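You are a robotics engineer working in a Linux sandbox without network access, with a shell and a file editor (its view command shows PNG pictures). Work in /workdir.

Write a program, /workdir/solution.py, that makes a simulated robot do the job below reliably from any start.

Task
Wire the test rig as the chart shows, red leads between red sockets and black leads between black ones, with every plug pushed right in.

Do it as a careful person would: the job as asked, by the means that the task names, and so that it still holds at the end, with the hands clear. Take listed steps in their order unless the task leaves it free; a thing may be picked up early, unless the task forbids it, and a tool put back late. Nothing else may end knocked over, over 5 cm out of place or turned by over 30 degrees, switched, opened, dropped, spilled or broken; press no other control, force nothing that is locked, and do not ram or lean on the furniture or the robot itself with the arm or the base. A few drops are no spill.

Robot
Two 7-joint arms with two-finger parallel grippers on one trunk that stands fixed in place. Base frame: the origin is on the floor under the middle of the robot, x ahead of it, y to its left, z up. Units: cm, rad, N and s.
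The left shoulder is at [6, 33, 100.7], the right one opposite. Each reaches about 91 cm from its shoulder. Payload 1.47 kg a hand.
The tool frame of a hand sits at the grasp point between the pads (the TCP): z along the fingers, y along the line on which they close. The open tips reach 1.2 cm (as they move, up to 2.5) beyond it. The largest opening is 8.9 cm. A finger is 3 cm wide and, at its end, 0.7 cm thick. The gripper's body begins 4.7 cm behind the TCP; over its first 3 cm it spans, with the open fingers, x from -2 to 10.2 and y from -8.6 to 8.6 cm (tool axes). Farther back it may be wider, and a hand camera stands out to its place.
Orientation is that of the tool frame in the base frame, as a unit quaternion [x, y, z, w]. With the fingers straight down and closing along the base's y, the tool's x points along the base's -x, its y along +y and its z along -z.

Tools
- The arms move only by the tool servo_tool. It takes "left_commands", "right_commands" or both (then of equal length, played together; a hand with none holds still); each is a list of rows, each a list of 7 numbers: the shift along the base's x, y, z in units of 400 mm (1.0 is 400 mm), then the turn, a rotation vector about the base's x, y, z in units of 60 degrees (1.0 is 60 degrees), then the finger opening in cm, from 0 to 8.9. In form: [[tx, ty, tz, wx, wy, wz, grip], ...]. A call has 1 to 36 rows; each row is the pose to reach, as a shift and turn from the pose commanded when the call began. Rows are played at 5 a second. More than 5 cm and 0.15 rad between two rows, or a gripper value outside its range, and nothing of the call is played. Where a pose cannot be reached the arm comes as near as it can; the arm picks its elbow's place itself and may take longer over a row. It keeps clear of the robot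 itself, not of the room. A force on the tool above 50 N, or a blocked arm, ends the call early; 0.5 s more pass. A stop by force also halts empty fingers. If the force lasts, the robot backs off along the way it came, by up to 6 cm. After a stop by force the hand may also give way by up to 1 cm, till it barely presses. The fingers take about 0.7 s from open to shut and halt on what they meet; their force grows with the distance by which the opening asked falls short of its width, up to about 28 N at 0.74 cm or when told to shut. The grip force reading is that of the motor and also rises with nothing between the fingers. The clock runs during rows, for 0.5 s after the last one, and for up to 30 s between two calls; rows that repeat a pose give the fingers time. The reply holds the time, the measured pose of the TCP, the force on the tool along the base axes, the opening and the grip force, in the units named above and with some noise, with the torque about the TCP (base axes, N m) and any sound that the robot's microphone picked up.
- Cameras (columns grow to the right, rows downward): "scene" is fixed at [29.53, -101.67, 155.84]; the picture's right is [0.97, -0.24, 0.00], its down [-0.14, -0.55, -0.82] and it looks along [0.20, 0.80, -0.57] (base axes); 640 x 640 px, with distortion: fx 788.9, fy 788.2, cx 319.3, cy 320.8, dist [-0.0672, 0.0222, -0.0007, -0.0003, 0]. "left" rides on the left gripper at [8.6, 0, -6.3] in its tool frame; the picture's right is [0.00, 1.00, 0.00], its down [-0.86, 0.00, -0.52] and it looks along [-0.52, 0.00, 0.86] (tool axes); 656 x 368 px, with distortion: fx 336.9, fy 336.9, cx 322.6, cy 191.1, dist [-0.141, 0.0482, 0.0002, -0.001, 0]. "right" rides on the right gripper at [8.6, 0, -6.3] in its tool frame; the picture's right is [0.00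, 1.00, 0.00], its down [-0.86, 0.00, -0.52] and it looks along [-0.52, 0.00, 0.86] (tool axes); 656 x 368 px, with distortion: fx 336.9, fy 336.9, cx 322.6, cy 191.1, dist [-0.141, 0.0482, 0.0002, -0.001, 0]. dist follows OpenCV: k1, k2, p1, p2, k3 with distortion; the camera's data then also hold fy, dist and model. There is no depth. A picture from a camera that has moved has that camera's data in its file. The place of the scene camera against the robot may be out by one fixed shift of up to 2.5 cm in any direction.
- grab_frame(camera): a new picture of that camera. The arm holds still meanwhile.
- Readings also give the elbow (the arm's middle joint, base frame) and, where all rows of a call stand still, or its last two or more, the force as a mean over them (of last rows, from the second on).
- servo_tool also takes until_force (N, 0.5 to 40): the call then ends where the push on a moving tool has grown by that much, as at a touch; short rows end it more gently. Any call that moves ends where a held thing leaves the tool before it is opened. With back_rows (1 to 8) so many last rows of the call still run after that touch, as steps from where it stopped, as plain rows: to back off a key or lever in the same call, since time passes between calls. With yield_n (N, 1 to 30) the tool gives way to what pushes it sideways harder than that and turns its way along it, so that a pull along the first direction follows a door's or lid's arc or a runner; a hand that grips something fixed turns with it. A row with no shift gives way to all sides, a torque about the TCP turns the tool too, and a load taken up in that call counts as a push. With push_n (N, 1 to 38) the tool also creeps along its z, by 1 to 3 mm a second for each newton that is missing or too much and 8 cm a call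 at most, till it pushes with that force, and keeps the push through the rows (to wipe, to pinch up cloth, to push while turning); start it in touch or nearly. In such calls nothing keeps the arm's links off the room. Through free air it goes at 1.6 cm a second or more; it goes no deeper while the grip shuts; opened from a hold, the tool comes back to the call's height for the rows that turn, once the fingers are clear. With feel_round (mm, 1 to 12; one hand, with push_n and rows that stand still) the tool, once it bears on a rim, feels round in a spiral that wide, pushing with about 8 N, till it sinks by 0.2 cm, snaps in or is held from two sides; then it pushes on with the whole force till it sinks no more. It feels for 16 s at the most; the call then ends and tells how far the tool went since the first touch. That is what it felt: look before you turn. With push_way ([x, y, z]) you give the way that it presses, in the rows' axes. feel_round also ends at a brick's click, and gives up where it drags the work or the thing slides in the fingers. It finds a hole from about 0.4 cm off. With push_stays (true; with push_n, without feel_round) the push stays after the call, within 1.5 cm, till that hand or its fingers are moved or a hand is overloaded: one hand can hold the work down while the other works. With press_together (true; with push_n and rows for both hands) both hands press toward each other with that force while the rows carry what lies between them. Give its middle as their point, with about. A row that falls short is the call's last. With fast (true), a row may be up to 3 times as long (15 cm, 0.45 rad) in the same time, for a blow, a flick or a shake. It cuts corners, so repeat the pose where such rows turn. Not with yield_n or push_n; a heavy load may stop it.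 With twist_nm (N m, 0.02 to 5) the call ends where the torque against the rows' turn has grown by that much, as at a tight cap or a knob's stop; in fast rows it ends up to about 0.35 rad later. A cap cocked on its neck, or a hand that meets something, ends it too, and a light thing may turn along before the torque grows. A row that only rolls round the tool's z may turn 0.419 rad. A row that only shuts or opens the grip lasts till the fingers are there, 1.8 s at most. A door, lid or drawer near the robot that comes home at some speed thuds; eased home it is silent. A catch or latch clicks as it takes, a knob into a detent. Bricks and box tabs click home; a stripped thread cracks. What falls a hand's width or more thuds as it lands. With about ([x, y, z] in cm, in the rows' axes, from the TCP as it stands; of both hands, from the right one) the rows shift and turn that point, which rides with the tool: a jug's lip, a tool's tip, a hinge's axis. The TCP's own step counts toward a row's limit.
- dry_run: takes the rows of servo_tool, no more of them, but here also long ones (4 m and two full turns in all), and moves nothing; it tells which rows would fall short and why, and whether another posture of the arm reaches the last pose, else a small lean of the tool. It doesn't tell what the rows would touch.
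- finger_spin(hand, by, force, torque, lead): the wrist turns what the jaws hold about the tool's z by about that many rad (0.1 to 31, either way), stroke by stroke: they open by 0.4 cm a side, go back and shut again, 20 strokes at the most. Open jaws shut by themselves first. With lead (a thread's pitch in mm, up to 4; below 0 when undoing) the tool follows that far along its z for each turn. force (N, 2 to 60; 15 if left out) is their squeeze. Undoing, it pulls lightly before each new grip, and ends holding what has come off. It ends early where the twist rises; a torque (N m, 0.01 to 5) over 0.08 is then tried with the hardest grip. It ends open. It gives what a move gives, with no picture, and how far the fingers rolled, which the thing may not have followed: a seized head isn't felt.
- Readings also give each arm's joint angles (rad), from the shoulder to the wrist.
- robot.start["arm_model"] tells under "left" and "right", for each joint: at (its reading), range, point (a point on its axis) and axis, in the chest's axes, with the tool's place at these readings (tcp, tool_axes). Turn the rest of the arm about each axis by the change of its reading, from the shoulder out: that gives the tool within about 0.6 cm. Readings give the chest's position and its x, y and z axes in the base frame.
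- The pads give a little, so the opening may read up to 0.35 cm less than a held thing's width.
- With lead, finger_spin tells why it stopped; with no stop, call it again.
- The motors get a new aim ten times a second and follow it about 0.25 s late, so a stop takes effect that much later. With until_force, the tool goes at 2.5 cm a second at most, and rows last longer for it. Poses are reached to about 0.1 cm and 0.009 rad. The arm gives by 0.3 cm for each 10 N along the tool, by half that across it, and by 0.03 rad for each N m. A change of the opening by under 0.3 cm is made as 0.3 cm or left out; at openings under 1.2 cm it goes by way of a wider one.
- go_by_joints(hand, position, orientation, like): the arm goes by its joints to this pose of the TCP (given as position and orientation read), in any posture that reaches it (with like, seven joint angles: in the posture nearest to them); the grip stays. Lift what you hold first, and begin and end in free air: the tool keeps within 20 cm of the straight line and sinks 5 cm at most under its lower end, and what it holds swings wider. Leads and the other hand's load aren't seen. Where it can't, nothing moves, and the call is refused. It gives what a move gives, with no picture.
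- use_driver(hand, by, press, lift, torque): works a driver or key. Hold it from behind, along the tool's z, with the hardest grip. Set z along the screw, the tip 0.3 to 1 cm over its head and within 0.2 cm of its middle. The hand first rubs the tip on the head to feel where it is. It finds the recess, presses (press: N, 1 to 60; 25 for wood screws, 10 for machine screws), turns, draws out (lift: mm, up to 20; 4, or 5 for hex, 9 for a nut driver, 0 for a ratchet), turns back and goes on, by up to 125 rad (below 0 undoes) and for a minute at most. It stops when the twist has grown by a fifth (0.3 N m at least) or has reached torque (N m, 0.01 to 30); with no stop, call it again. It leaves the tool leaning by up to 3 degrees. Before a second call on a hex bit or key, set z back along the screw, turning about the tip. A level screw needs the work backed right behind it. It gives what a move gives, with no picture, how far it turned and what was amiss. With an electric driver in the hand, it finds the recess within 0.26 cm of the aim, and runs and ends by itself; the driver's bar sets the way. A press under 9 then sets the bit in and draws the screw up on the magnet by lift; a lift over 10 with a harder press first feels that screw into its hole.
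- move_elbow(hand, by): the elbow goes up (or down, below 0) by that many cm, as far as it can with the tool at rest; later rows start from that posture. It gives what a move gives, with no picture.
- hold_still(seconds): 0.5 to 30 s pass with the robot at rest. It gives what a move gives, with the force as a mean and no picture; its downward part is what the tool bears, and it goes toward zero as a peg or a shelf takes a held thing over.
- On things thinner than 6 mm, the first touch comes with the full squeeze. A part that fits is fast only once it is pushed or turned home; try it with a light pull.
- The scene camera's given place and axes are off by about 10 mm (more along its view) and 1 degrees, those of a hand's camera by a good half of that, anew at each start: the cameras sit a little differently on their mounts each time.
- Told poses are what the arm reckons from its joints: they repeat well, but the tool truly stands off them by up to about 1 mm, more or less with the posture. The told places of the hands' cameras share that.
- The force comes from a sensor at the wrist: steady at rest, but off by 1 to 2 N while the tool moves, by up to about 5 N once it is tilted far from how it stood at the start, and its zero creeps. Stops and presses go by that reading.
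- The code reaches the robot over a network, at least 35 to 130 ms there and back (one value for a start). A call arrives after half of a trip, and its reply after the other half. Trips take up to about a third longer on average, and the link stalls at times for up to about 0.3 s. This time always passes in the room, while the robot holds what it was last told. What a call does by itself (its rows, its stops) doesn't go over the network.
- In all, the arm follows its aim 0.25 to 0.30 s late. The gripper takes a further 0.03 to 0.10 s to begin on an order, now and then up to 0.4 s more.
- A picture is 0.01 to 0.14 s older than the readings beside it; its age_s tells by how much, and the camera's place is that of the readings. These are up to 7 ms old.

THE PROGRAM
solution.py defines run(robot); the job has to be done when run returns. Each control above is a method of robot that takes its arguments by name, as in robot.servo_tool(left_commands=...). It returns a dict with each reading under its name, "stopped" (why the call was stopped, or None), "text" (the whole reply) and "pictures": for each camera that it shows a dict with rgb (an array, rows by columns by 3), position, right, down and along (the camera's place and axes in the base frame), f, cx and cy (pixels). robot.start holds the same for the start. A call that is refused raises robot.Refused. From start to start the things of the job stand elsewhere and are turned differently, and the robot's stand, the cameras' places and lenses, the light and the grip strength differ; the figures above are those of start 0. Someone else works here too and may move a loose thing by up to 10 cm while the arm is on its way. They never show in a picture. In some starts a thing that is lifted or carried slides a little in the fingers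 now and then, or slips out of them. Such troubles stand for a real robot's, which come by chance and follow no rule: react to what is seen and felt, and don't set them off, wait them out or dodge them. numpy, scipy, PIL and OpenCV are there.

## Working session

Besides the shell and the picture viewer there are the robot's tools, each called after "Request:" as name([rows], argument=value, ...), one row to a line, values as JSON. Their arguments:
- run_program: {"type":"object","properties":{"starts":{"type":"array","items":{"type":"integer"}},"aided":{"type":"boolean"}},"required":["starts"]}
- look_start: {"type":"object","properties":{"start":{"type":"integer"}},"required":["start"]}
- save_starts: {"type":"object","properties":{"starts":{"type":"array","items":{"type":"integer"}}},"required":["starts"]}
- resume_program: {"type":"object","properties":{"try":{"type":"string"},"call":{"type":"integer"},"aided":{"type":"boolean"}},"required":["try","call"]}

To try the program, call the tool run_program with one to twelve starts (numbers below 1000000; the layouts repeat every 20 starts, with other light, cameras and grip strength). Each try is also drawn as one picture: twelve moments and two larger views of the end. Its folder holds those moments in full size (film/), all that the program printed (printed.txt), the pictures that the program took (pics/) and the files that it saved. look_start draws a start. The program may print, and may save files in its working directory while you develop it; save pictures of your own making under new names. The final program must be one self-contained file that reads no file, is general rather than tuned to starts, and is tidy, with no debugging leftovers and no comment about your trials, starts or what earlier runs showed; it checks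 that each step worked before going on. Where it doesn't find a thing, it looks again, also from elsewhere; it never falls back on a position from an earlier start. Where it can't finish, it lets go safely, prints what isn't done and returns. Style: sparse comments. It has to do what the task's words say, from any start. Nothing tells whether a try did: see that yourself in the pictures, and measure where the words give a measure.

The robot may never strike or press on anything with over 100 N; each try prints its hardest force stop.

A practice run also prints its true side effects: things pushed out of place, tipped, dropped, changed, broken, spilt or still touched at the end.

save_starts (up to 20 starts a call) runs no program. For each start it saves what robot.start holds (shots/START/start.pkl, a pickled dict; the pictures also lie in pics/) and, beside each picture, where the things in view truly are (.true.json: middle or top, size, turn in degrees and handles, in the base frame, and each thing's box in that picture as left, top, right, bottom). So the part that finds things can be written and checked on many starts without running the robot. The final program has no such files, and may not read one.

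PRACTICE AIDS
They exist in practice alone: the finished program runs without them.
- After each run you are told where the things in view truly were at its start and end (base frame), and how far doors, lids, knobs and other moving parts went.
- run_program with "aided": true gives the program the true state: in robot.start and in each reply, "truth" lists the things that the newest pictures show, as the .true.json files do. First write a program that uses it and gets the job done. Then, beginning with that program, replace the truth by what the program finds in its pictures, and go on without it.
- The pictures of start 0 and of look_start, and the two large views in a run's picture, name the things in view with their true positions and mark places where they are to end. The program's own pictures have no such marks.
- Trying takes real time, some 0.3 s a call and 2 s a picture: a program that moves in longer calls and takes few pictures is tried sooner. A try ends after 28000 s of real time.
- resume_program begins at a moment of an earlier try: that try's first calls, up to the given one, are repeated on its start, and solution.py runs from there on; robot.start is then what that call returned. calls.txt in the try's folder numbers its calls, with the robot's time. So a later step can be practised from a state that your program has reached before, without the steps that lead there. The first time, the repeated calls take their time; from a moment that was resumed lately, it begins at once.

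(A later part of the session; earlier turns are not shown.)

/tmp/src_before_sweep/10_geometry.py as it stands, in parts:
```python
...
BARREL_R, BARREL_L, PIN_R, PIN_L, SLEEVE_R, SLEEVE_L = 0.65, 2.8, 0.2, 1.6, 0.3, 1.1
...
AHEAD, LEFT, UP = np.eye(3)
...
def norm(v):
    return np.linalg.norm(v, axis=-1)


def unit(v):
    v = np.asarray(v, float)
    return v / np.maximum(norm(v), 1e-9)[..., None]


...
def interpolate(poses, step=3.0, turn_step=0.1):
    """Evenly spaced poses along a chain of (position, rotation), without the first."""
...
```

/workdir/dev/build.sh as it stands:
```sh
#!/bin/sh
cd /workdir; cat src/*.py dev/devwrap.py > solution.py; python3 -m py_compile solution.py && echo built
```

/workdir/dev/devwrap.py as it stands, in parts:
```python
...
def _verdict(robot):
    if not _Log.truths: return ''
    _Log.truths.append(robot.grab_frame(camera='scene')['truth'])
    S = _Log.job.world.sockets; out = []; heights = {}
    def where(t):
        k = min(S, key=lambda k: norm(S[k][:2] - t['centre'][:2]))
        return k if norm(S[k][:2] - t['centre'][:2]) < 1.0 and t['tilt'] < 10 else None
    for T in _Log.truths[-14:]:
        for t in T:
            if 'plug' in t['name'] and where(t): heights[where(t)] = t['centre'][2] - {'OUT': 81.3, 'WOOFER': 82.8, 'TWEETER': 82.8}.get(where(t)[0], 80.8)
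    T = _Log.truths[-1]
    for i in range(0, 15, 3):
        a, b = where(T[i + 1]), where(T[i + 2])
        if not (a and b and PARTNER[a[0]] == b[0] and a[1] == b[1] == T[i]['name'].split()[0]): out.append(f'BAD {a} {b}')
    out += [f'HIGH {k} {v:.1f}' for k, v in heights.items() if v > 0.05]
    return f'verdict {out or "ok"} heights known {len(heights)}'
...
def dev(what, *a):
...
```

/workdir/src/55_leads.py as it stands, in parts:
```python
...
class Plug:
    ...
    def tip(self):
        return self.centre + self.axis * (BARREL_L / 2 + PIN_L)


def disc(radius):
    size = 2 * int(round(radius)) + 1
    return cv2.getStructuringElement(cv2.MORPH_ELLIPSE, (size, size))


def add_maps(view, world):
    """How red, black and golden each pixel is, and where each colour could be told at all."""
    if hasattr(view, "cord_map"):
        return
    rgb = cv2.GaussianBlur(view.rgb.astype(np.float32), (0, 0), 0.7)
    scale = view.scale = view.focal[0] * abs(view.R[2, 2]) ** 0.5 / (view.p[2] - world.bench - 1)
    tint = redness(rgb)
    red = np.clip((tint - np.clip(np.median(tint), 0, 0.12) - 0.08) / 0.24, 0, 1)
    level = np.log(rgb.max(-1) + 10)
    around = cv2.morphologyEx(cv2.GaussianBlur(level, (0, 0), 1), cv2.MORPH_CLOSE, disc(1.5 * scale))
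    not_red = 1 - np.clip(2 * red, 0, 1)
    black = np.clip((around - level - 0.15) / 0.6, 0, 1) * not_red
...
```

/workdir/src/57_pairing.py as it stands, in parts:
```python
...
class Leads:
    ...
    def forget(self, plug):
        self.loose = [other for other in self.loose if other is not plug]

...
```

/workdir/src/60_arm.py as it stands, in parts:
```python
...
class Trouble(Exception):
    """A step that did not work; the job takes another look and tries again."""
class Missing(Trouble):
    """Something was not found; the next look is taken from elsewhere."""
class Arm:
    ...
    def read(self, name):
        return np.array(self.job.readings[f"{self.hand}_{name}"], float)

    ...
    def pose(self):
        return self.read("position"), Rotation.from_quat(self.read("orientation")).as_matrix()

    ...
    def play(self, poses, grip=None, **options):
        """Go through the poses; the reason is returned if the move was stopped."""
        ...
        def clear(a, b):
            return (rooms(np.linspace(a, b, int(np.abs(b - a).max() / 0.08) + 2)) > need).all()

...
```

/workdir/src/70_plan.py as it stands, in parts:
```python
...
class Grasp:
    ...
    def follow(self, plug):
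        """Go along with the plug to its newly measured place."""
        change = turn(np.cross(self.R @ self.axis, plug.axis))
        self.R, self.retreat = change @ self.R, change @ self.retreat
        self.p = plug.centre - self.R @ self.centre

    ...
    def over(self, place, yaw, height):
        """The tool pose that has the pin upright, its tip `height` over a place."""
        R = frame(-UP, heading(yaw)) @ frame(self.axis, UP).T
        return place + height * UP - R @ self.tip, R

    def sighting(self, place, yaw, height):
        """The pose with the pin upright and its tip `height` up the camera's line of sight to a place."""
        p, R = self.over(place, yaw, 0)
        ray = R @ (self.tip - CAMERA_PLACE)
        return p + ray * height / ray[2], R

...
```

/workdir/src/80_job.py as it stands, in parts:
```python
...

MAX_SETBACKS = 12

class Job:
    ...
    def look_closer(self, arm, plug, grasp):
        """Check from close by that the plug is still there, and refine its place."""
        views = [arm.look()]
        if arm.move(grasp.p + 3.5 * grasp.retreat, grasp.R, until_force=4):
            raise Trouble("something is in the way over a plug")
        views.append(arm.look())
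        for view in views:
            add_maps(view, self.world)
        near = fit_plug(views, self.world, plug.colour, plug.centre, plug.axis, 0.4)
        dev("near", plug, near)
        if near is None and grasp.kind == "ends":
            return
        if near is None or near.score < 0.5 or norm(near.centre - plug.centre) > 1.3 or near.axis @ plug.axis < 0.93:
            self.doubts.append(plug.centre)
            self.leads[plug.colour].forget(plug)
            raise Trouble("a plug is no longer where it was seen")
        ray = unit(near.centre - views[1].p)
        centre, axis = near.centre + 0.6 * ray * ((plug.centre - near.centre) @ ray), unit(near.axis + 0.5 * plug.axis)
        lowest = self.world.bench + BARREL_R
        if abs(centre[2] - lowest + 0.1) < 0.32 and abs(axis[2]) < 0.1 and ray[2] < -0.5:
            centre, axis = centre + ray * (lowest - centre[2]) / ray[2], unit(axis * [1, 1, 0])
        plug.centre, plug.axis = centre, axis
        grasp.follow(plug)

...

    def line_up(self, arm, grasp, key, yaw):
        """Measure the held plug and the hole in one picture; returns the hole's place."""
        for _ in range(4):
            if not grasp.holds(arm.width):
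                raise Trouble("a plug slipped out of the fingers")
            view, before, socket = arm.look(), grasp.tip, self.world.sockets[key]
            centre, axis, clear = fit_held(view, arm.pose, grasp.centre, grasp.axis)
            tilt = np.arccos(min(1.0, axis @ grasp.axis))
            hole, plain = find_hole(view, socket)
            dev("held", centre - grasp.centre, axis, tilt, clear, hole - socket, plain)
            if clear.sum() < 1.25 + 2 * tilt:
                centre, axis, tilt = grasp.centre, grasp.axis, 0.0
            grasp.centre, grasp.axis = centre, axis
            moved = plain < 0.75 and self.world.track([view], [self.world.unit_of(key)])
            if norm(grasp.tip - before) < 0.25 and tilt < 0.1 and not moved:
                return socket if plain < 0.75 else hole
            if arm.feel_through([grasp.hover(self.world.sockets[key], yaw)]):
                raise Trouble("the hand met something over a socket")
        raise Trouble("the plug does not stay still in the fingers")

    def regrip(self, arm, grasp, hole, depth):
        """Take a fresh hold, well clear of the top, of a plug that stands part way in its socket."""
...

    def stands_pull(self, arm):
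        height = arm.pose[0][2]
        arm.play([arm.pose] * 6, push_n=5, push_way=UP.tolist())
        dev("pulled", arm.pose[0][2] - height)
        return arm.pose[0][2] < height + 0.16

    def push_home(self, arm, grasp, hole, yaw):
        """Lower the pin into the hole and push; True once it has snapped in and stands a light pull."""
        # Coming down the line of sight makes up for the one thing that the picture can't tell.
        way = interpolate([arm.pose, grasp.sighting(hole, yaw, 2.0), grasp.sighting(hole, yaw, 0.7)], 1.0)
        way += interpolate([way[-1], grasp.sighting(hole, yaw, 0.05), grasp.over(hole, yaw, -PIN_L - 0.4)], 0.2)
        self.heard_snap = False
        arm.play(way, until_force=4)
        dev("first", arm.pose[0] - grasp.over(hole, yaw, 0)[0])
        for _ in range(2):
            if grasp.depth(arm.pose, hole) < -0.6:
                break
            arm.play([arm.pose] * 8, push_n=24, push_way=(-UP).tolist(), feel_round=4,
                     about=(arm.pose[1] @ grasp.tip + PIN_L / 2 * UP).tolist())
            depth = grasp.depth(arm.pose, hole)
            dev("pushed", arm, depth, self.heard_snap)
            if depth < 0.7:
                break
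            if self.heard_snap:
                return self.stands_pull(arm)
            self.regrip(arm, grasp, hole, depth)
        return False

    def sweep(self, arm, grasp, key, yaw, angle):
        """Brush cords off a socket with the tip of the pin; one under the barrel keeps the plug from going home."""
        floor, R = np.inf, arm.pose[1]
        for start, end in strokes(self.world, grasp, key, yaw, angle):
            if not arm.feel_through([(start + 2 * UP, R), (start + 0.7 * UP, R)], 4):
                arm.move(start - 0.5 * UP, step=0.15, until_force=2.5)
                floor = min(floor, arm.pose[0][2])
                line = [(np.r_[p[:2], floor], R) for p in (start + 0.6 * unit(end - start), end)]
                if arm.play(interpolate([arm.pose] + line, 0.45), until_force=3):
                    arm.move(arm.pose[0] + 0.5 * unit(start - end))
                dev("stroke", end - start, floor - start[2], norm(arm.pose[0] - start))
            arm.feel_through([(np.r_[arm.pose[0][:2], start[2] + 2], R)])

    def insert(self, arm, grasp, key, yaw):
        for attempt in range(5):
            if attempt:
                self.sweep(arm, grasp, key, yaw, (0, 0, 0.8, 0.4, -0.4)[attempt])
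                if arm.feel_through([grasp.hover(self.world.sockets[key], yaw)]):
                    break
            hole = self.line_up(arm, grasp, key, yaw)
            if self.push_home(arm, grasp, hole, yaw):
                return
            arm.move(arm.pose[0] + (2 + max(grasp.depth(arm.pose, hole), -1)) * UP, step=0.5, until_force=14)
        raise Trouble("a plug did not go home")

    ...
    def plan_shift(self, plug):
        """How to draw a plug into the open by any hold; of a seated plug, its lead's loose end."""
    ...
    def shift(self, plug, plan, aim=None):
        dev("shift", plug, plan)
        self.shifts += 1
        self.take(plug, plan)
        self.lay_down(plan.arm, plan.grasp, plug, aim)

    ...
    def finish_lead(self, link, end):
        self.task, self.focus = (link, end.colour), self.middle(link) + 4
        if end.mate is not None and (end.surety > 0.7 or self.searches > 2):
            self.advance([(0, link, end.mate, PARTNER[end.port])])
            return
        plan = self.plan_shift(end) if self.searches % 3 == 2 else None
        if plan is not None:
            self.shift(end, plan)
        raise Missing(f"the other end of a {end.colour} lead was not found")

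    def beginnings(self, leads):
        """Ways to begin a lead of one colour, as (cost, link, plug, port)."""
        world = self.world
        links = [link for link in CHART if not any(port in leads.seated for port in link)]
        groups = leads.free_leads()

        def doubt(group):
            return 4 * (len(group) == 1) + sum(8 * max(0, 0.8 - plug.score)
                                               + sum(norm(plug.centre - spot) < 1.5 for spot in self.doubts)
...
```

View /workdir/v/a.png

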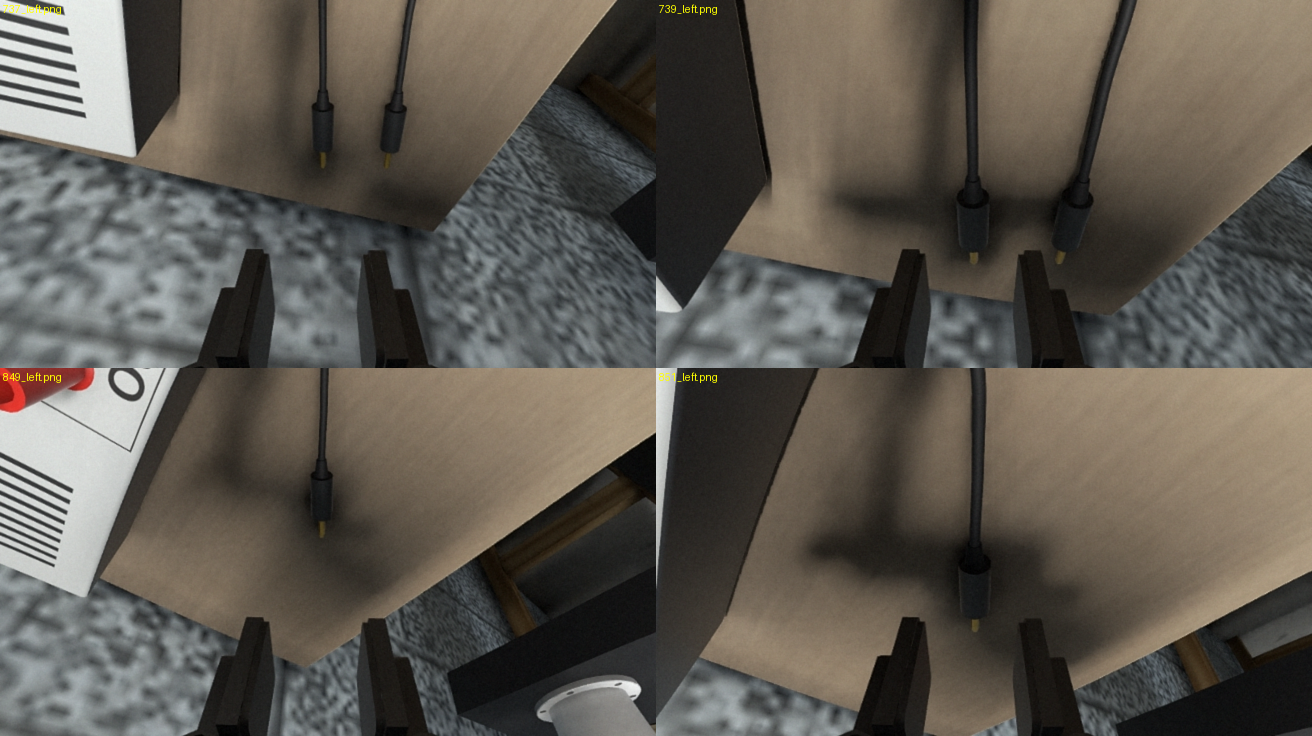

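```bash
cd /workdir && cat > /tmp/n1.py <<'E'
import re,glob,numpy as np
rows=[]
for f in sorted(glob.glob('runs/01[36]_*/log.txt')+glob.glob('runs/02[5-9]_*/log.txt')):
    L=open(f).read().splitlines()
    for i,l in enumerate(L):
        if l.startswith('NEAR'):
            n=[float(x) for x in re.findall(r'-?\d+\.\d*(?:e-?\d+)?',l)]
            out='ok'
            for m in L[i+1:i+60]:
                if m.startswith(('WAY','LAY')): break
                if m.startswith(('OUT-','LOW-','HIGH-')): out=m.split(': ')[1][:28]; break
            if len(n)<14: print(f[5:17],l[:60],out); continue
            a,b=np.array(n[:7]),np.array(n[7:14])
            rows.append((b[6],a[6],np.linalg.norm(a[:3]-b[:3]),a[3:6]@b[3:6],b[2]-a[2],a[2],l[5],f[5:17],out))
rows.sort()
print(len(rows))
for r in rows:
    if r[0]<0.72 or r[-1]!='ok' or r[2]>0.6: print('%.2f prior %.2f d %.2f dot %.2f dz %.2f z %.1f'%r[:6],*r[6:])
E
python3 /tmp/n1.py
```

```text
013_start7/l NEAR b[30.63 32.19 74.62][-0.64  0.77  0.01]0.76 -> None a plug is no longer where it
016_start103 NEAR r[57.38  4.69 74.79][-0.16  0.99 -0.02]0.81 -> None ok
016_start110 NEAR b[40.14 31.56 74.79][-0.35  0.94 -0.  ]0.92 -> None ok
322
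-0.00 prior 0.79 d 0.39 dot 0.99 dz 0.13 z 74.8 r 016_start111 a plug is no longer where it
0.04 prior 0.90 d 2.29 dot 0.65 dz 1.89 z 74.9 r 016_start101 a plug is no longer where it
0.26 prior 0.76 d 1.40 dot 0.55 dz 0.79 z 74.6 b 016_start112 a plug is no longer where it
0.36 prior 0.76 d 1.20 dot 0.47 dz 1.01 z 74.6 b 016_start112 a plug is no longer where it
0.40 prior 0.62 d 2.47 dot 0.97 dz -0.05 z 78.0 b 013_start0/l a plug is no longer where it
0.40 prior 0.70 d 0.61 dot 1.00 dz 0.61 z 74.8 b 016_start106 a plug is no longer where it
0.41 prior 0.82 d 0.46 dot 0.89 dz -0.44 z 81.3 b 016_start109 a plug is no longer where it
0.47 prior 0.95 d 0.81 dot 1.00 dz 0.73 z 74.7 b 025_start104 a plug is no longer where it
0.47 prior 0.96 d 0.85 dot 0.93 dz 0.76 z 74.6 b 025_start104 a plug is no longer where it
0.48 prior 0.93 d 0.35 dot 1.00 dz 0.34 z 74.7 b 016_start106 a plug is no longer where it
0.49 prior 0.68 d 0.91 dot 0.91 dz 0.45 z 74.7 b 013_start5/l a plug is no longer where it
0.50 prior 0.96 d 1.12 dot 0.98 dz 1.04 z 74.6 b 025_start104 the fingers closed to 0.0 cm
0.51 prior 0.91 d 0.20 dot 1.00 dz 0.07 z 74.7 b 016_start104 ok
0.51 prior 0.91 d 0.67 dot 0.99 dz 0.54 z 74.7 b 025_start104 ok
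0.51 prior 0.96 d 0.38 dot 1.00 dz 0.36 z 74.7 b 013_start0/l the plug does not stay still
0.52 prior 0.87 d 0.14 dot 1.00 dz 0.12 z 74.7 b 016_start106 ok
0.52 prior 0.91 d 0.82 dot 0.95 dz 0.70 z 74.6 b 025_start104 the fingers closed to 0.0 cm
0.52 prior 0.91 d 0.83 dot 0.98 dz 0.82 z 74.7 b 025_start104 the fingers closed to 0.0 cm
0.52 prior 0.96 d 0.88 dot 0.91 dz 0.86 z 74.7 b 025_start104 a plug is no longer where it
0.53 prior 0.95 d 0.43 dot 1.00 dz 0.37 z 74.7 b 013_start0/l ok
0.54 prior 0.94 d 0.59 dot 0.99 dz 0.56 z 74.7 b 016_start106 ok
0.55 prior 0.78 d 0.23 dot 1.00 dz 0.07 z 74.7 b 016_start109 ok
0.55 prior 0.82 d 0.58 dot 0.85 dz -0.49 z 81.3 b 016_start109 a plug is no longer where it
0.55 prior 0.88 d 0.36 dot 1.00 dz 0.31 z 74.8 b 016_start101 ok
0.55 prior 0.91 d 0.13 dot 1.00 dz -0.09 z 74.7 b 013_start5/l ok
0.55 prior 0.92 d 1.09 dot 1.00 dz 1.00 z 74.7 b 016_start106 the fingers closed to 0.0 cm
0.55 prior 0.93 d 0.23 dot 1.00 dz -0.08 z 74.6 b 016_start110 ok
0.56 prior 0.82 d 0.33 dot 0.83 dz -0.33 z 81.3 b 016_start109 a plug is no longer where it
0.56 prior 0.92 d 0.34 dot 1.00 dz 0.31 z 74.6 b 013_start2/l ok
0.56 prior 0.94 d 0.44 dot 0.99 dz 0.15 z 74.7 b 016_start110 ok
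0.56 prior 0.95 d 0.20 dot 1.00 dz 0.16 z 74.6 b 016_start107 ok
0.57 prior 0.81 d 0.62 dot 0.99 dz 0.54 z 74.7 b 013_start0/l a plug slipped out of the fi
0.58 prior 0.67 d 0.07 dot 0.97 dz -0.05 z 75.0 b 016_start108 ok
0.58 prior 0.68 d 0.10 dot 1.00 dz -0.05 z 74.7 b 016_start108 ok
0.58 prior 0.89 d 0.26 dot 1.00 dz 0.21 z 74.6 b 016_start112 ok
0.58 prior 0.89 d 0.43 dot 0.99 dz 0.37 z 74.8 b 016_start101 the fingers closed to 0.0 cm
0.58 prior 0.91 d 0.20 dot 1.00 dz -0.11 z 74.9 b 013_start7/l the fingers met something on
0.58 prior 0.93 d 0.75 dot 0.99 dz 0.66 z 74.8 b 016_start107 ok
0.58 prior 0.94 d 0.73 dot 0.99 dz 0.67 z 74.7 b 016_start109 the fingers closed to 0.0 cm
0.59 prior 0.91 d 0.36 dot 1.01 dz 0.32 z 74.7 b 013_start5/l ok
0.60 prior 0.89 d 0.74 dot 1.01 dz 0.64 z 74.7 b 016_start100 ok
0.60 prior 0.90 d 0.28 dot 1.00 dz 0.27 z 74.7 b 016_start106 ok
0.60 prior 0.93 d 0.48 dot 1.00 dz 0.47 z 74.6 b 013_start7/l ok
0.61 prior 0.82 d 0.60 dot 0.43 dz 0.49 z 81.3 b 016_start109 a plug is no longer where it
0.61 prior 0.90 d 0.69 dot 0.97 dz 0.67 z 74.7 b 016_start111 ok
0.61 prior 0.91 d 0.52 dot 0.99 dz 0.45 z 74.7 b 016_start111 ok
0.61 prior 0.96 d 0.19 dot 1.00 dz 0.12 z 74.7 b 025_start104 ok
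0.62 prior 0.61 d 0.08 dot 1.00 dz -0.01 z 84.2 r 016_start101 ok
0.62 prior 0.89 d 0.47 dot 1.00 dz 0.43 z 74.7 b 016_start100 ok
0.62 prior 0.93 d 0.23 dot 0.99 dz 0.18 z 74.7 b 013_start2/l ok
0.63 prior 0.81 d 0.33 dot 0.99 dz 0.32 z 74.9 b 016_start101 ok
0.63 prior 0.92 d 0.35 dot 1.00 dz 0.29 z 74.7 b 016_start104 ok
0.64 prior 0.91 d 0.24 dot 1.00 dz 0.21 z 74.7 b 016_start111 ok
0.66 prior 0.81 d 0.12 dot 1.00 dz 0.09 z 74.7 b 016_start103 ok
0.66 prior 0.89 d 0.20 dot 1.01 dz 0.13 z 74.7 b 025_start103 ok
0.67 prior 0.66 d 0.20 dot 1.00 dz 0.11 z 75.8 b 013_start5/l ok
0.67 prior 0.73 d 0.86 dot 0.99 dz 0.80 z 74.7 b 016_start104 the fingers closed to 0.0 cm
0.67 prior 0.85 d 0.56 dot 1.00 dz 0.50 z 74.5 b 016_start108 ok
0.69 prior 0.72 d 0.73 dot 1.00 dz 0.62 z 74.7 b 016_start100 the fingers closed to 0.0 cm
0.70 prior 0.75 d 0.56 dot 1.00 dz 0.39 z 74.7 b 016_start104 ok
0.70 prior 0.81 d 0.38 dot 0.99 dz 0.36 z 74.6 b 016_start108 ok
0.70 prior 0.84 d 0.48 dot 0.99 dz 0.29 z 74.6 b 016_start106 ok
0.71 prior 0.95 d 0.47 dot 0.99 dz 0.40 z 74.8 b 016_start113 ok
0.73 prior 0.73 d 0.43 dot 1.00 dz 0.38 z 80.3 b 013_start0/l the fingers met something on
0.73 prior 0.77 d 0.77 dot 0.92 dz 0.75 z 80.3 b 013_start0/l a plug is no longer where it
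0.75 prior 0.95 d 0.61 dot 1.00 dz 0.48 z 74.7 b 016_start109 ok
0.76 prior 0.71 d 0.13 dot 1.00 dz 0.11 z 74.6 b 016_start108 the fingers met something on
0.76 prior 0.91 d 0.76 dot 0.99 dz 0.53 z 74.7 b 016_start109 ok
0.77 prior 0.69 d 0.64 dot 0.96 dz 0.60 z 80.6 b 013_start0/l the fingers closed to 0.0 cm
0.77 prior 0.94 d 0.51 dot 1.00 dz 0.49 z 74.7 b 016_start112 the fingers closed to 0.9 cm
0.78 prior 0.91 d 0.64 dot 0.99 dz 0.60 z 74.6 b 016_start112 the fingers closed to 0.0 cm
0.80 prior 0.74 d 0.98 dot 1.00 dz -0.60 z 75.7 b 013_start2/l the fingers closed to 0.0 cm
0.80 prior 0.93 d 0.96 dot 1.00 dz 0.82 z 74.7 b 013_start7/l ok
0.81 prior 0.76 d 0.25 dot 0.99 dz 0.15 z 74.6 b 016_start108 the fingers met something on
0.83 prior 0.91 d 0.21 dot 1.00 dz 0.19 z 74.7 b 013_start0/l the fingers closed to 0.0 cm
0.84 prior 0.80 d 0.96 dot 0.95 dz 0.88 z 74.7 b 016_start106 the fingers closed to 0.0 cm
0.88 prior 0.89 d 0.63 dot 1.00 dz 0.60 z 74.7 b 016_start104 ok
0.89 prior 0.81 d 0.09 dot 1.00 dz 0.07 z 76.5 r 013_start0/l a plug is no longer where it
0.90 prior 0.87 d 0.20 dot 0.99 dz 0.20 z 74.6 b 016_start106 the fingers met something on
0.92 prior 0.96 d 0.12 dot 1.00 dz -0.09 z 74.8 r 013_start0/l the plug does not stay still
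0.94 prior 0.92 d 0.24 dot 1.00 dz -0.20 z 74.8 r 013_start5/l the arm found no way to a pl
1.02 prior 0.90 d 0.06 dot 1.00 dz -0.02 z 74.8 r 016_start103 the fingers closed to 0.0 cm
1.03 prior 0.87 d 0.15 dot 1.00 dz 0.08 z 74.8 r 025_start103 the fingers closed to 0.0 cm
1.04 prior 0.89 d 0.33 dot 1.00 dz 0.31 z 74.9 r 016_start111 the fingers closed to 0.0 cm
```

```bash
cd /workdir && python3 - <<'E'
p='src/80_job.py'; s=open(p).read()
a=s.index("        if near is None or near.score < 0.5 or norm(near.centre")
b=s.index("        grasp.follow(plug)")
s=s[:a]+'''        if near is None or not plug.refine(near, views[1].p, self.world.bench):
            self.doubts.append(plug.centre)
            self.leads[plug.colour].forget(plug)
            raise Trouble("a plug is no longer where it was seen")
'''+s[b:]
s=s.replace("def line_up(self, arm, grasp, key, yaw):","def line_up(self, arm, grasp, key, yaw, least_clarity):")
s=s.replace("if clear.sum() < 1.25 + 2 * tilt:","if clear.sum() < least_clarity + 2 * tilt:")
s=s.replace("hole = self.line_up(arm, grasp, key, yaw)","hole = self.line_up(arm, grasp, key, yaw, 0.9 if attempt % 2 else 1.25)")
a=s.index("    def stands_pull(self, arm):")
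b=s.index("    def sweep(self")
s=s[:a]+'''    def stands_pull(self, arm):
        """A plug that is home stays there under a light pull; it is pressed down again afterwards."""
        height = arm.pose[0][2]
        arm.play([arm.pose] * 6, push_n=5, push_way=UP.tolist())
        dev("pulled", arm.pose[0][2] - height)
        if arm.pose[0][2] > height + 0.16:
            return False
        arm.play([arm.pose] * 6, push_n=16, push_way=(-UP).tolist())
        return True

    def push_home(self, arm, grasp, hole, yaw):
        """Lower the pin into the hole and push; True once it has snapped in."""
        # Coming down the line of sight makes up for the one thing that the picture can't tell.
        way = interpolate([arm.pose, grasp.sighting(hole, yaw, 2.0), grasp.sighting(hole, yaw, 0.7)], 1.0)
        way += interpolate([way[-1], grasp.sighting(hole, yaw, 0.05), grasp.over(hole, yaw, -PIN_L - 0.4)], 0.2)
        self.heard_snap = False
        arm.play(way, until_force=4)
        dev("first", arm.pose[0] - grasp.over(hole, yaw, 0)[0])
        for reluctant in (False, True):
            if grasp.depth(arm.pose, hole) < -0.6:
                break
            arm.play([arm.pose] * 8, push_n=24, push_way=(-UP).tolist(), feel_round=5,
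                     about=(arm.pose[1] @ grasp.tip + PIN_L / 2 * UP).tolist())
            depth = grasp.depth(arm.pose, hole)
            dev("pushed", arm, depth, self.heard_snap)
            if depth < 0.7:
                break
            if self.heard_snap:
                return not reluctant or self.stands_pull(arm)
            self.regrip(arm, grasp, hole, depth)
        return False

'''+s[b:]
s=s.replace("MAX_SETBACKS = 12","MAX_SETBACKS = 18")
s=s.replace("if self.searches % 3 == 2 else None","if self.searches % 2 else None")
open(p,'w').write(s)
p='src/55_leads.py'; s=open(p).read()
s=s.replace('''        return self.centre + self.axis * (BARREL_L / 2 + PIN_L)

''','''        return self.centre + self.axis * (BARREL_L / 2 + PIN_L)

    def refine(self, near, eye, bench):
        """Take in a fit made from close by, which tells little of the distance; False if it is not this plug."""
        ray, offset = unit(self.centre - eye), near.centre - self.centre
        aside, agreement = offset - ray * (offset @ ray), near.axis @ self.axis
        plain = near.score > 0.5 and norm(offset) < 1.3 and agreement > 0.93
        shaded = near.score > 0.38 and self.score > 0.85 and norm(aside) < 0.6 and agreement > 0.88
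        if not (plain or shaded):
            return False
        trust = np.clip((near.score - 0.4) / 0.3, 0, 1)
        centre, axis = self.centre + trust * (0.25 * offset + 0.75 * aside), unit(trust * near.axis + 0.5 * self.axis)
        lowest = bench + BARREL_R
        if abs(self.centre[2] - lowest + 0.05) < 0.3 and abs(self.axis[2]) < 0.12 and ray[2] < -0.5:
            centre, axis = centre + ray * (lowest - centre[2]) / ray[2], unit(axis * [1, 1, 0])
        self.centre, self.axis = centre, axis
        return True

''',1)
open(p,'w').write(s)
E
grep -n "searches" src/80_job.py; sh dev/build.sh; sed -i 's/if v > 0.05\]/if v > 0.15]/' dev/devwrap.py; sh dev/build.sh
```

```text
18:        self.failed, self.doubts, self.searches, self.shifts = [], [], 0, 0
337:        self.failed, self.searches, self.shifts = [], 0, 0
406:        if end.mate is not None and (end.surety > 0.7 or self.searches > 2):
409:        plan = self.plan_shift(end) if self.searches % 2 else None
485:                    self.searches += 1
486:                    variant = self.searches - 1
built
built
```

```bash
cd /workdir && python3 - <<'E'
p='src/80_job.py'; s=open(p).read()
a=s.index("        plan = self.plan_shift(end) if self.searches % 2 else None")
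b=s.index("    def beginnings")
s=s[:a]+'''        plan = self.plan_shift(end) if self.searches and self.searches % 2 == 0 else None
        if plan is None:
            raise Missing(f"the other end of a {end.colour} lead was not found")
        self.searches += 1
        self.setbacks[self.task] += 1
        self.shift(end, plan)

'''+s[b:]
open(p,'w').write(s)
E
sh dev/build.sh; cp -r src /tmp/src_026
```

```text
built
```

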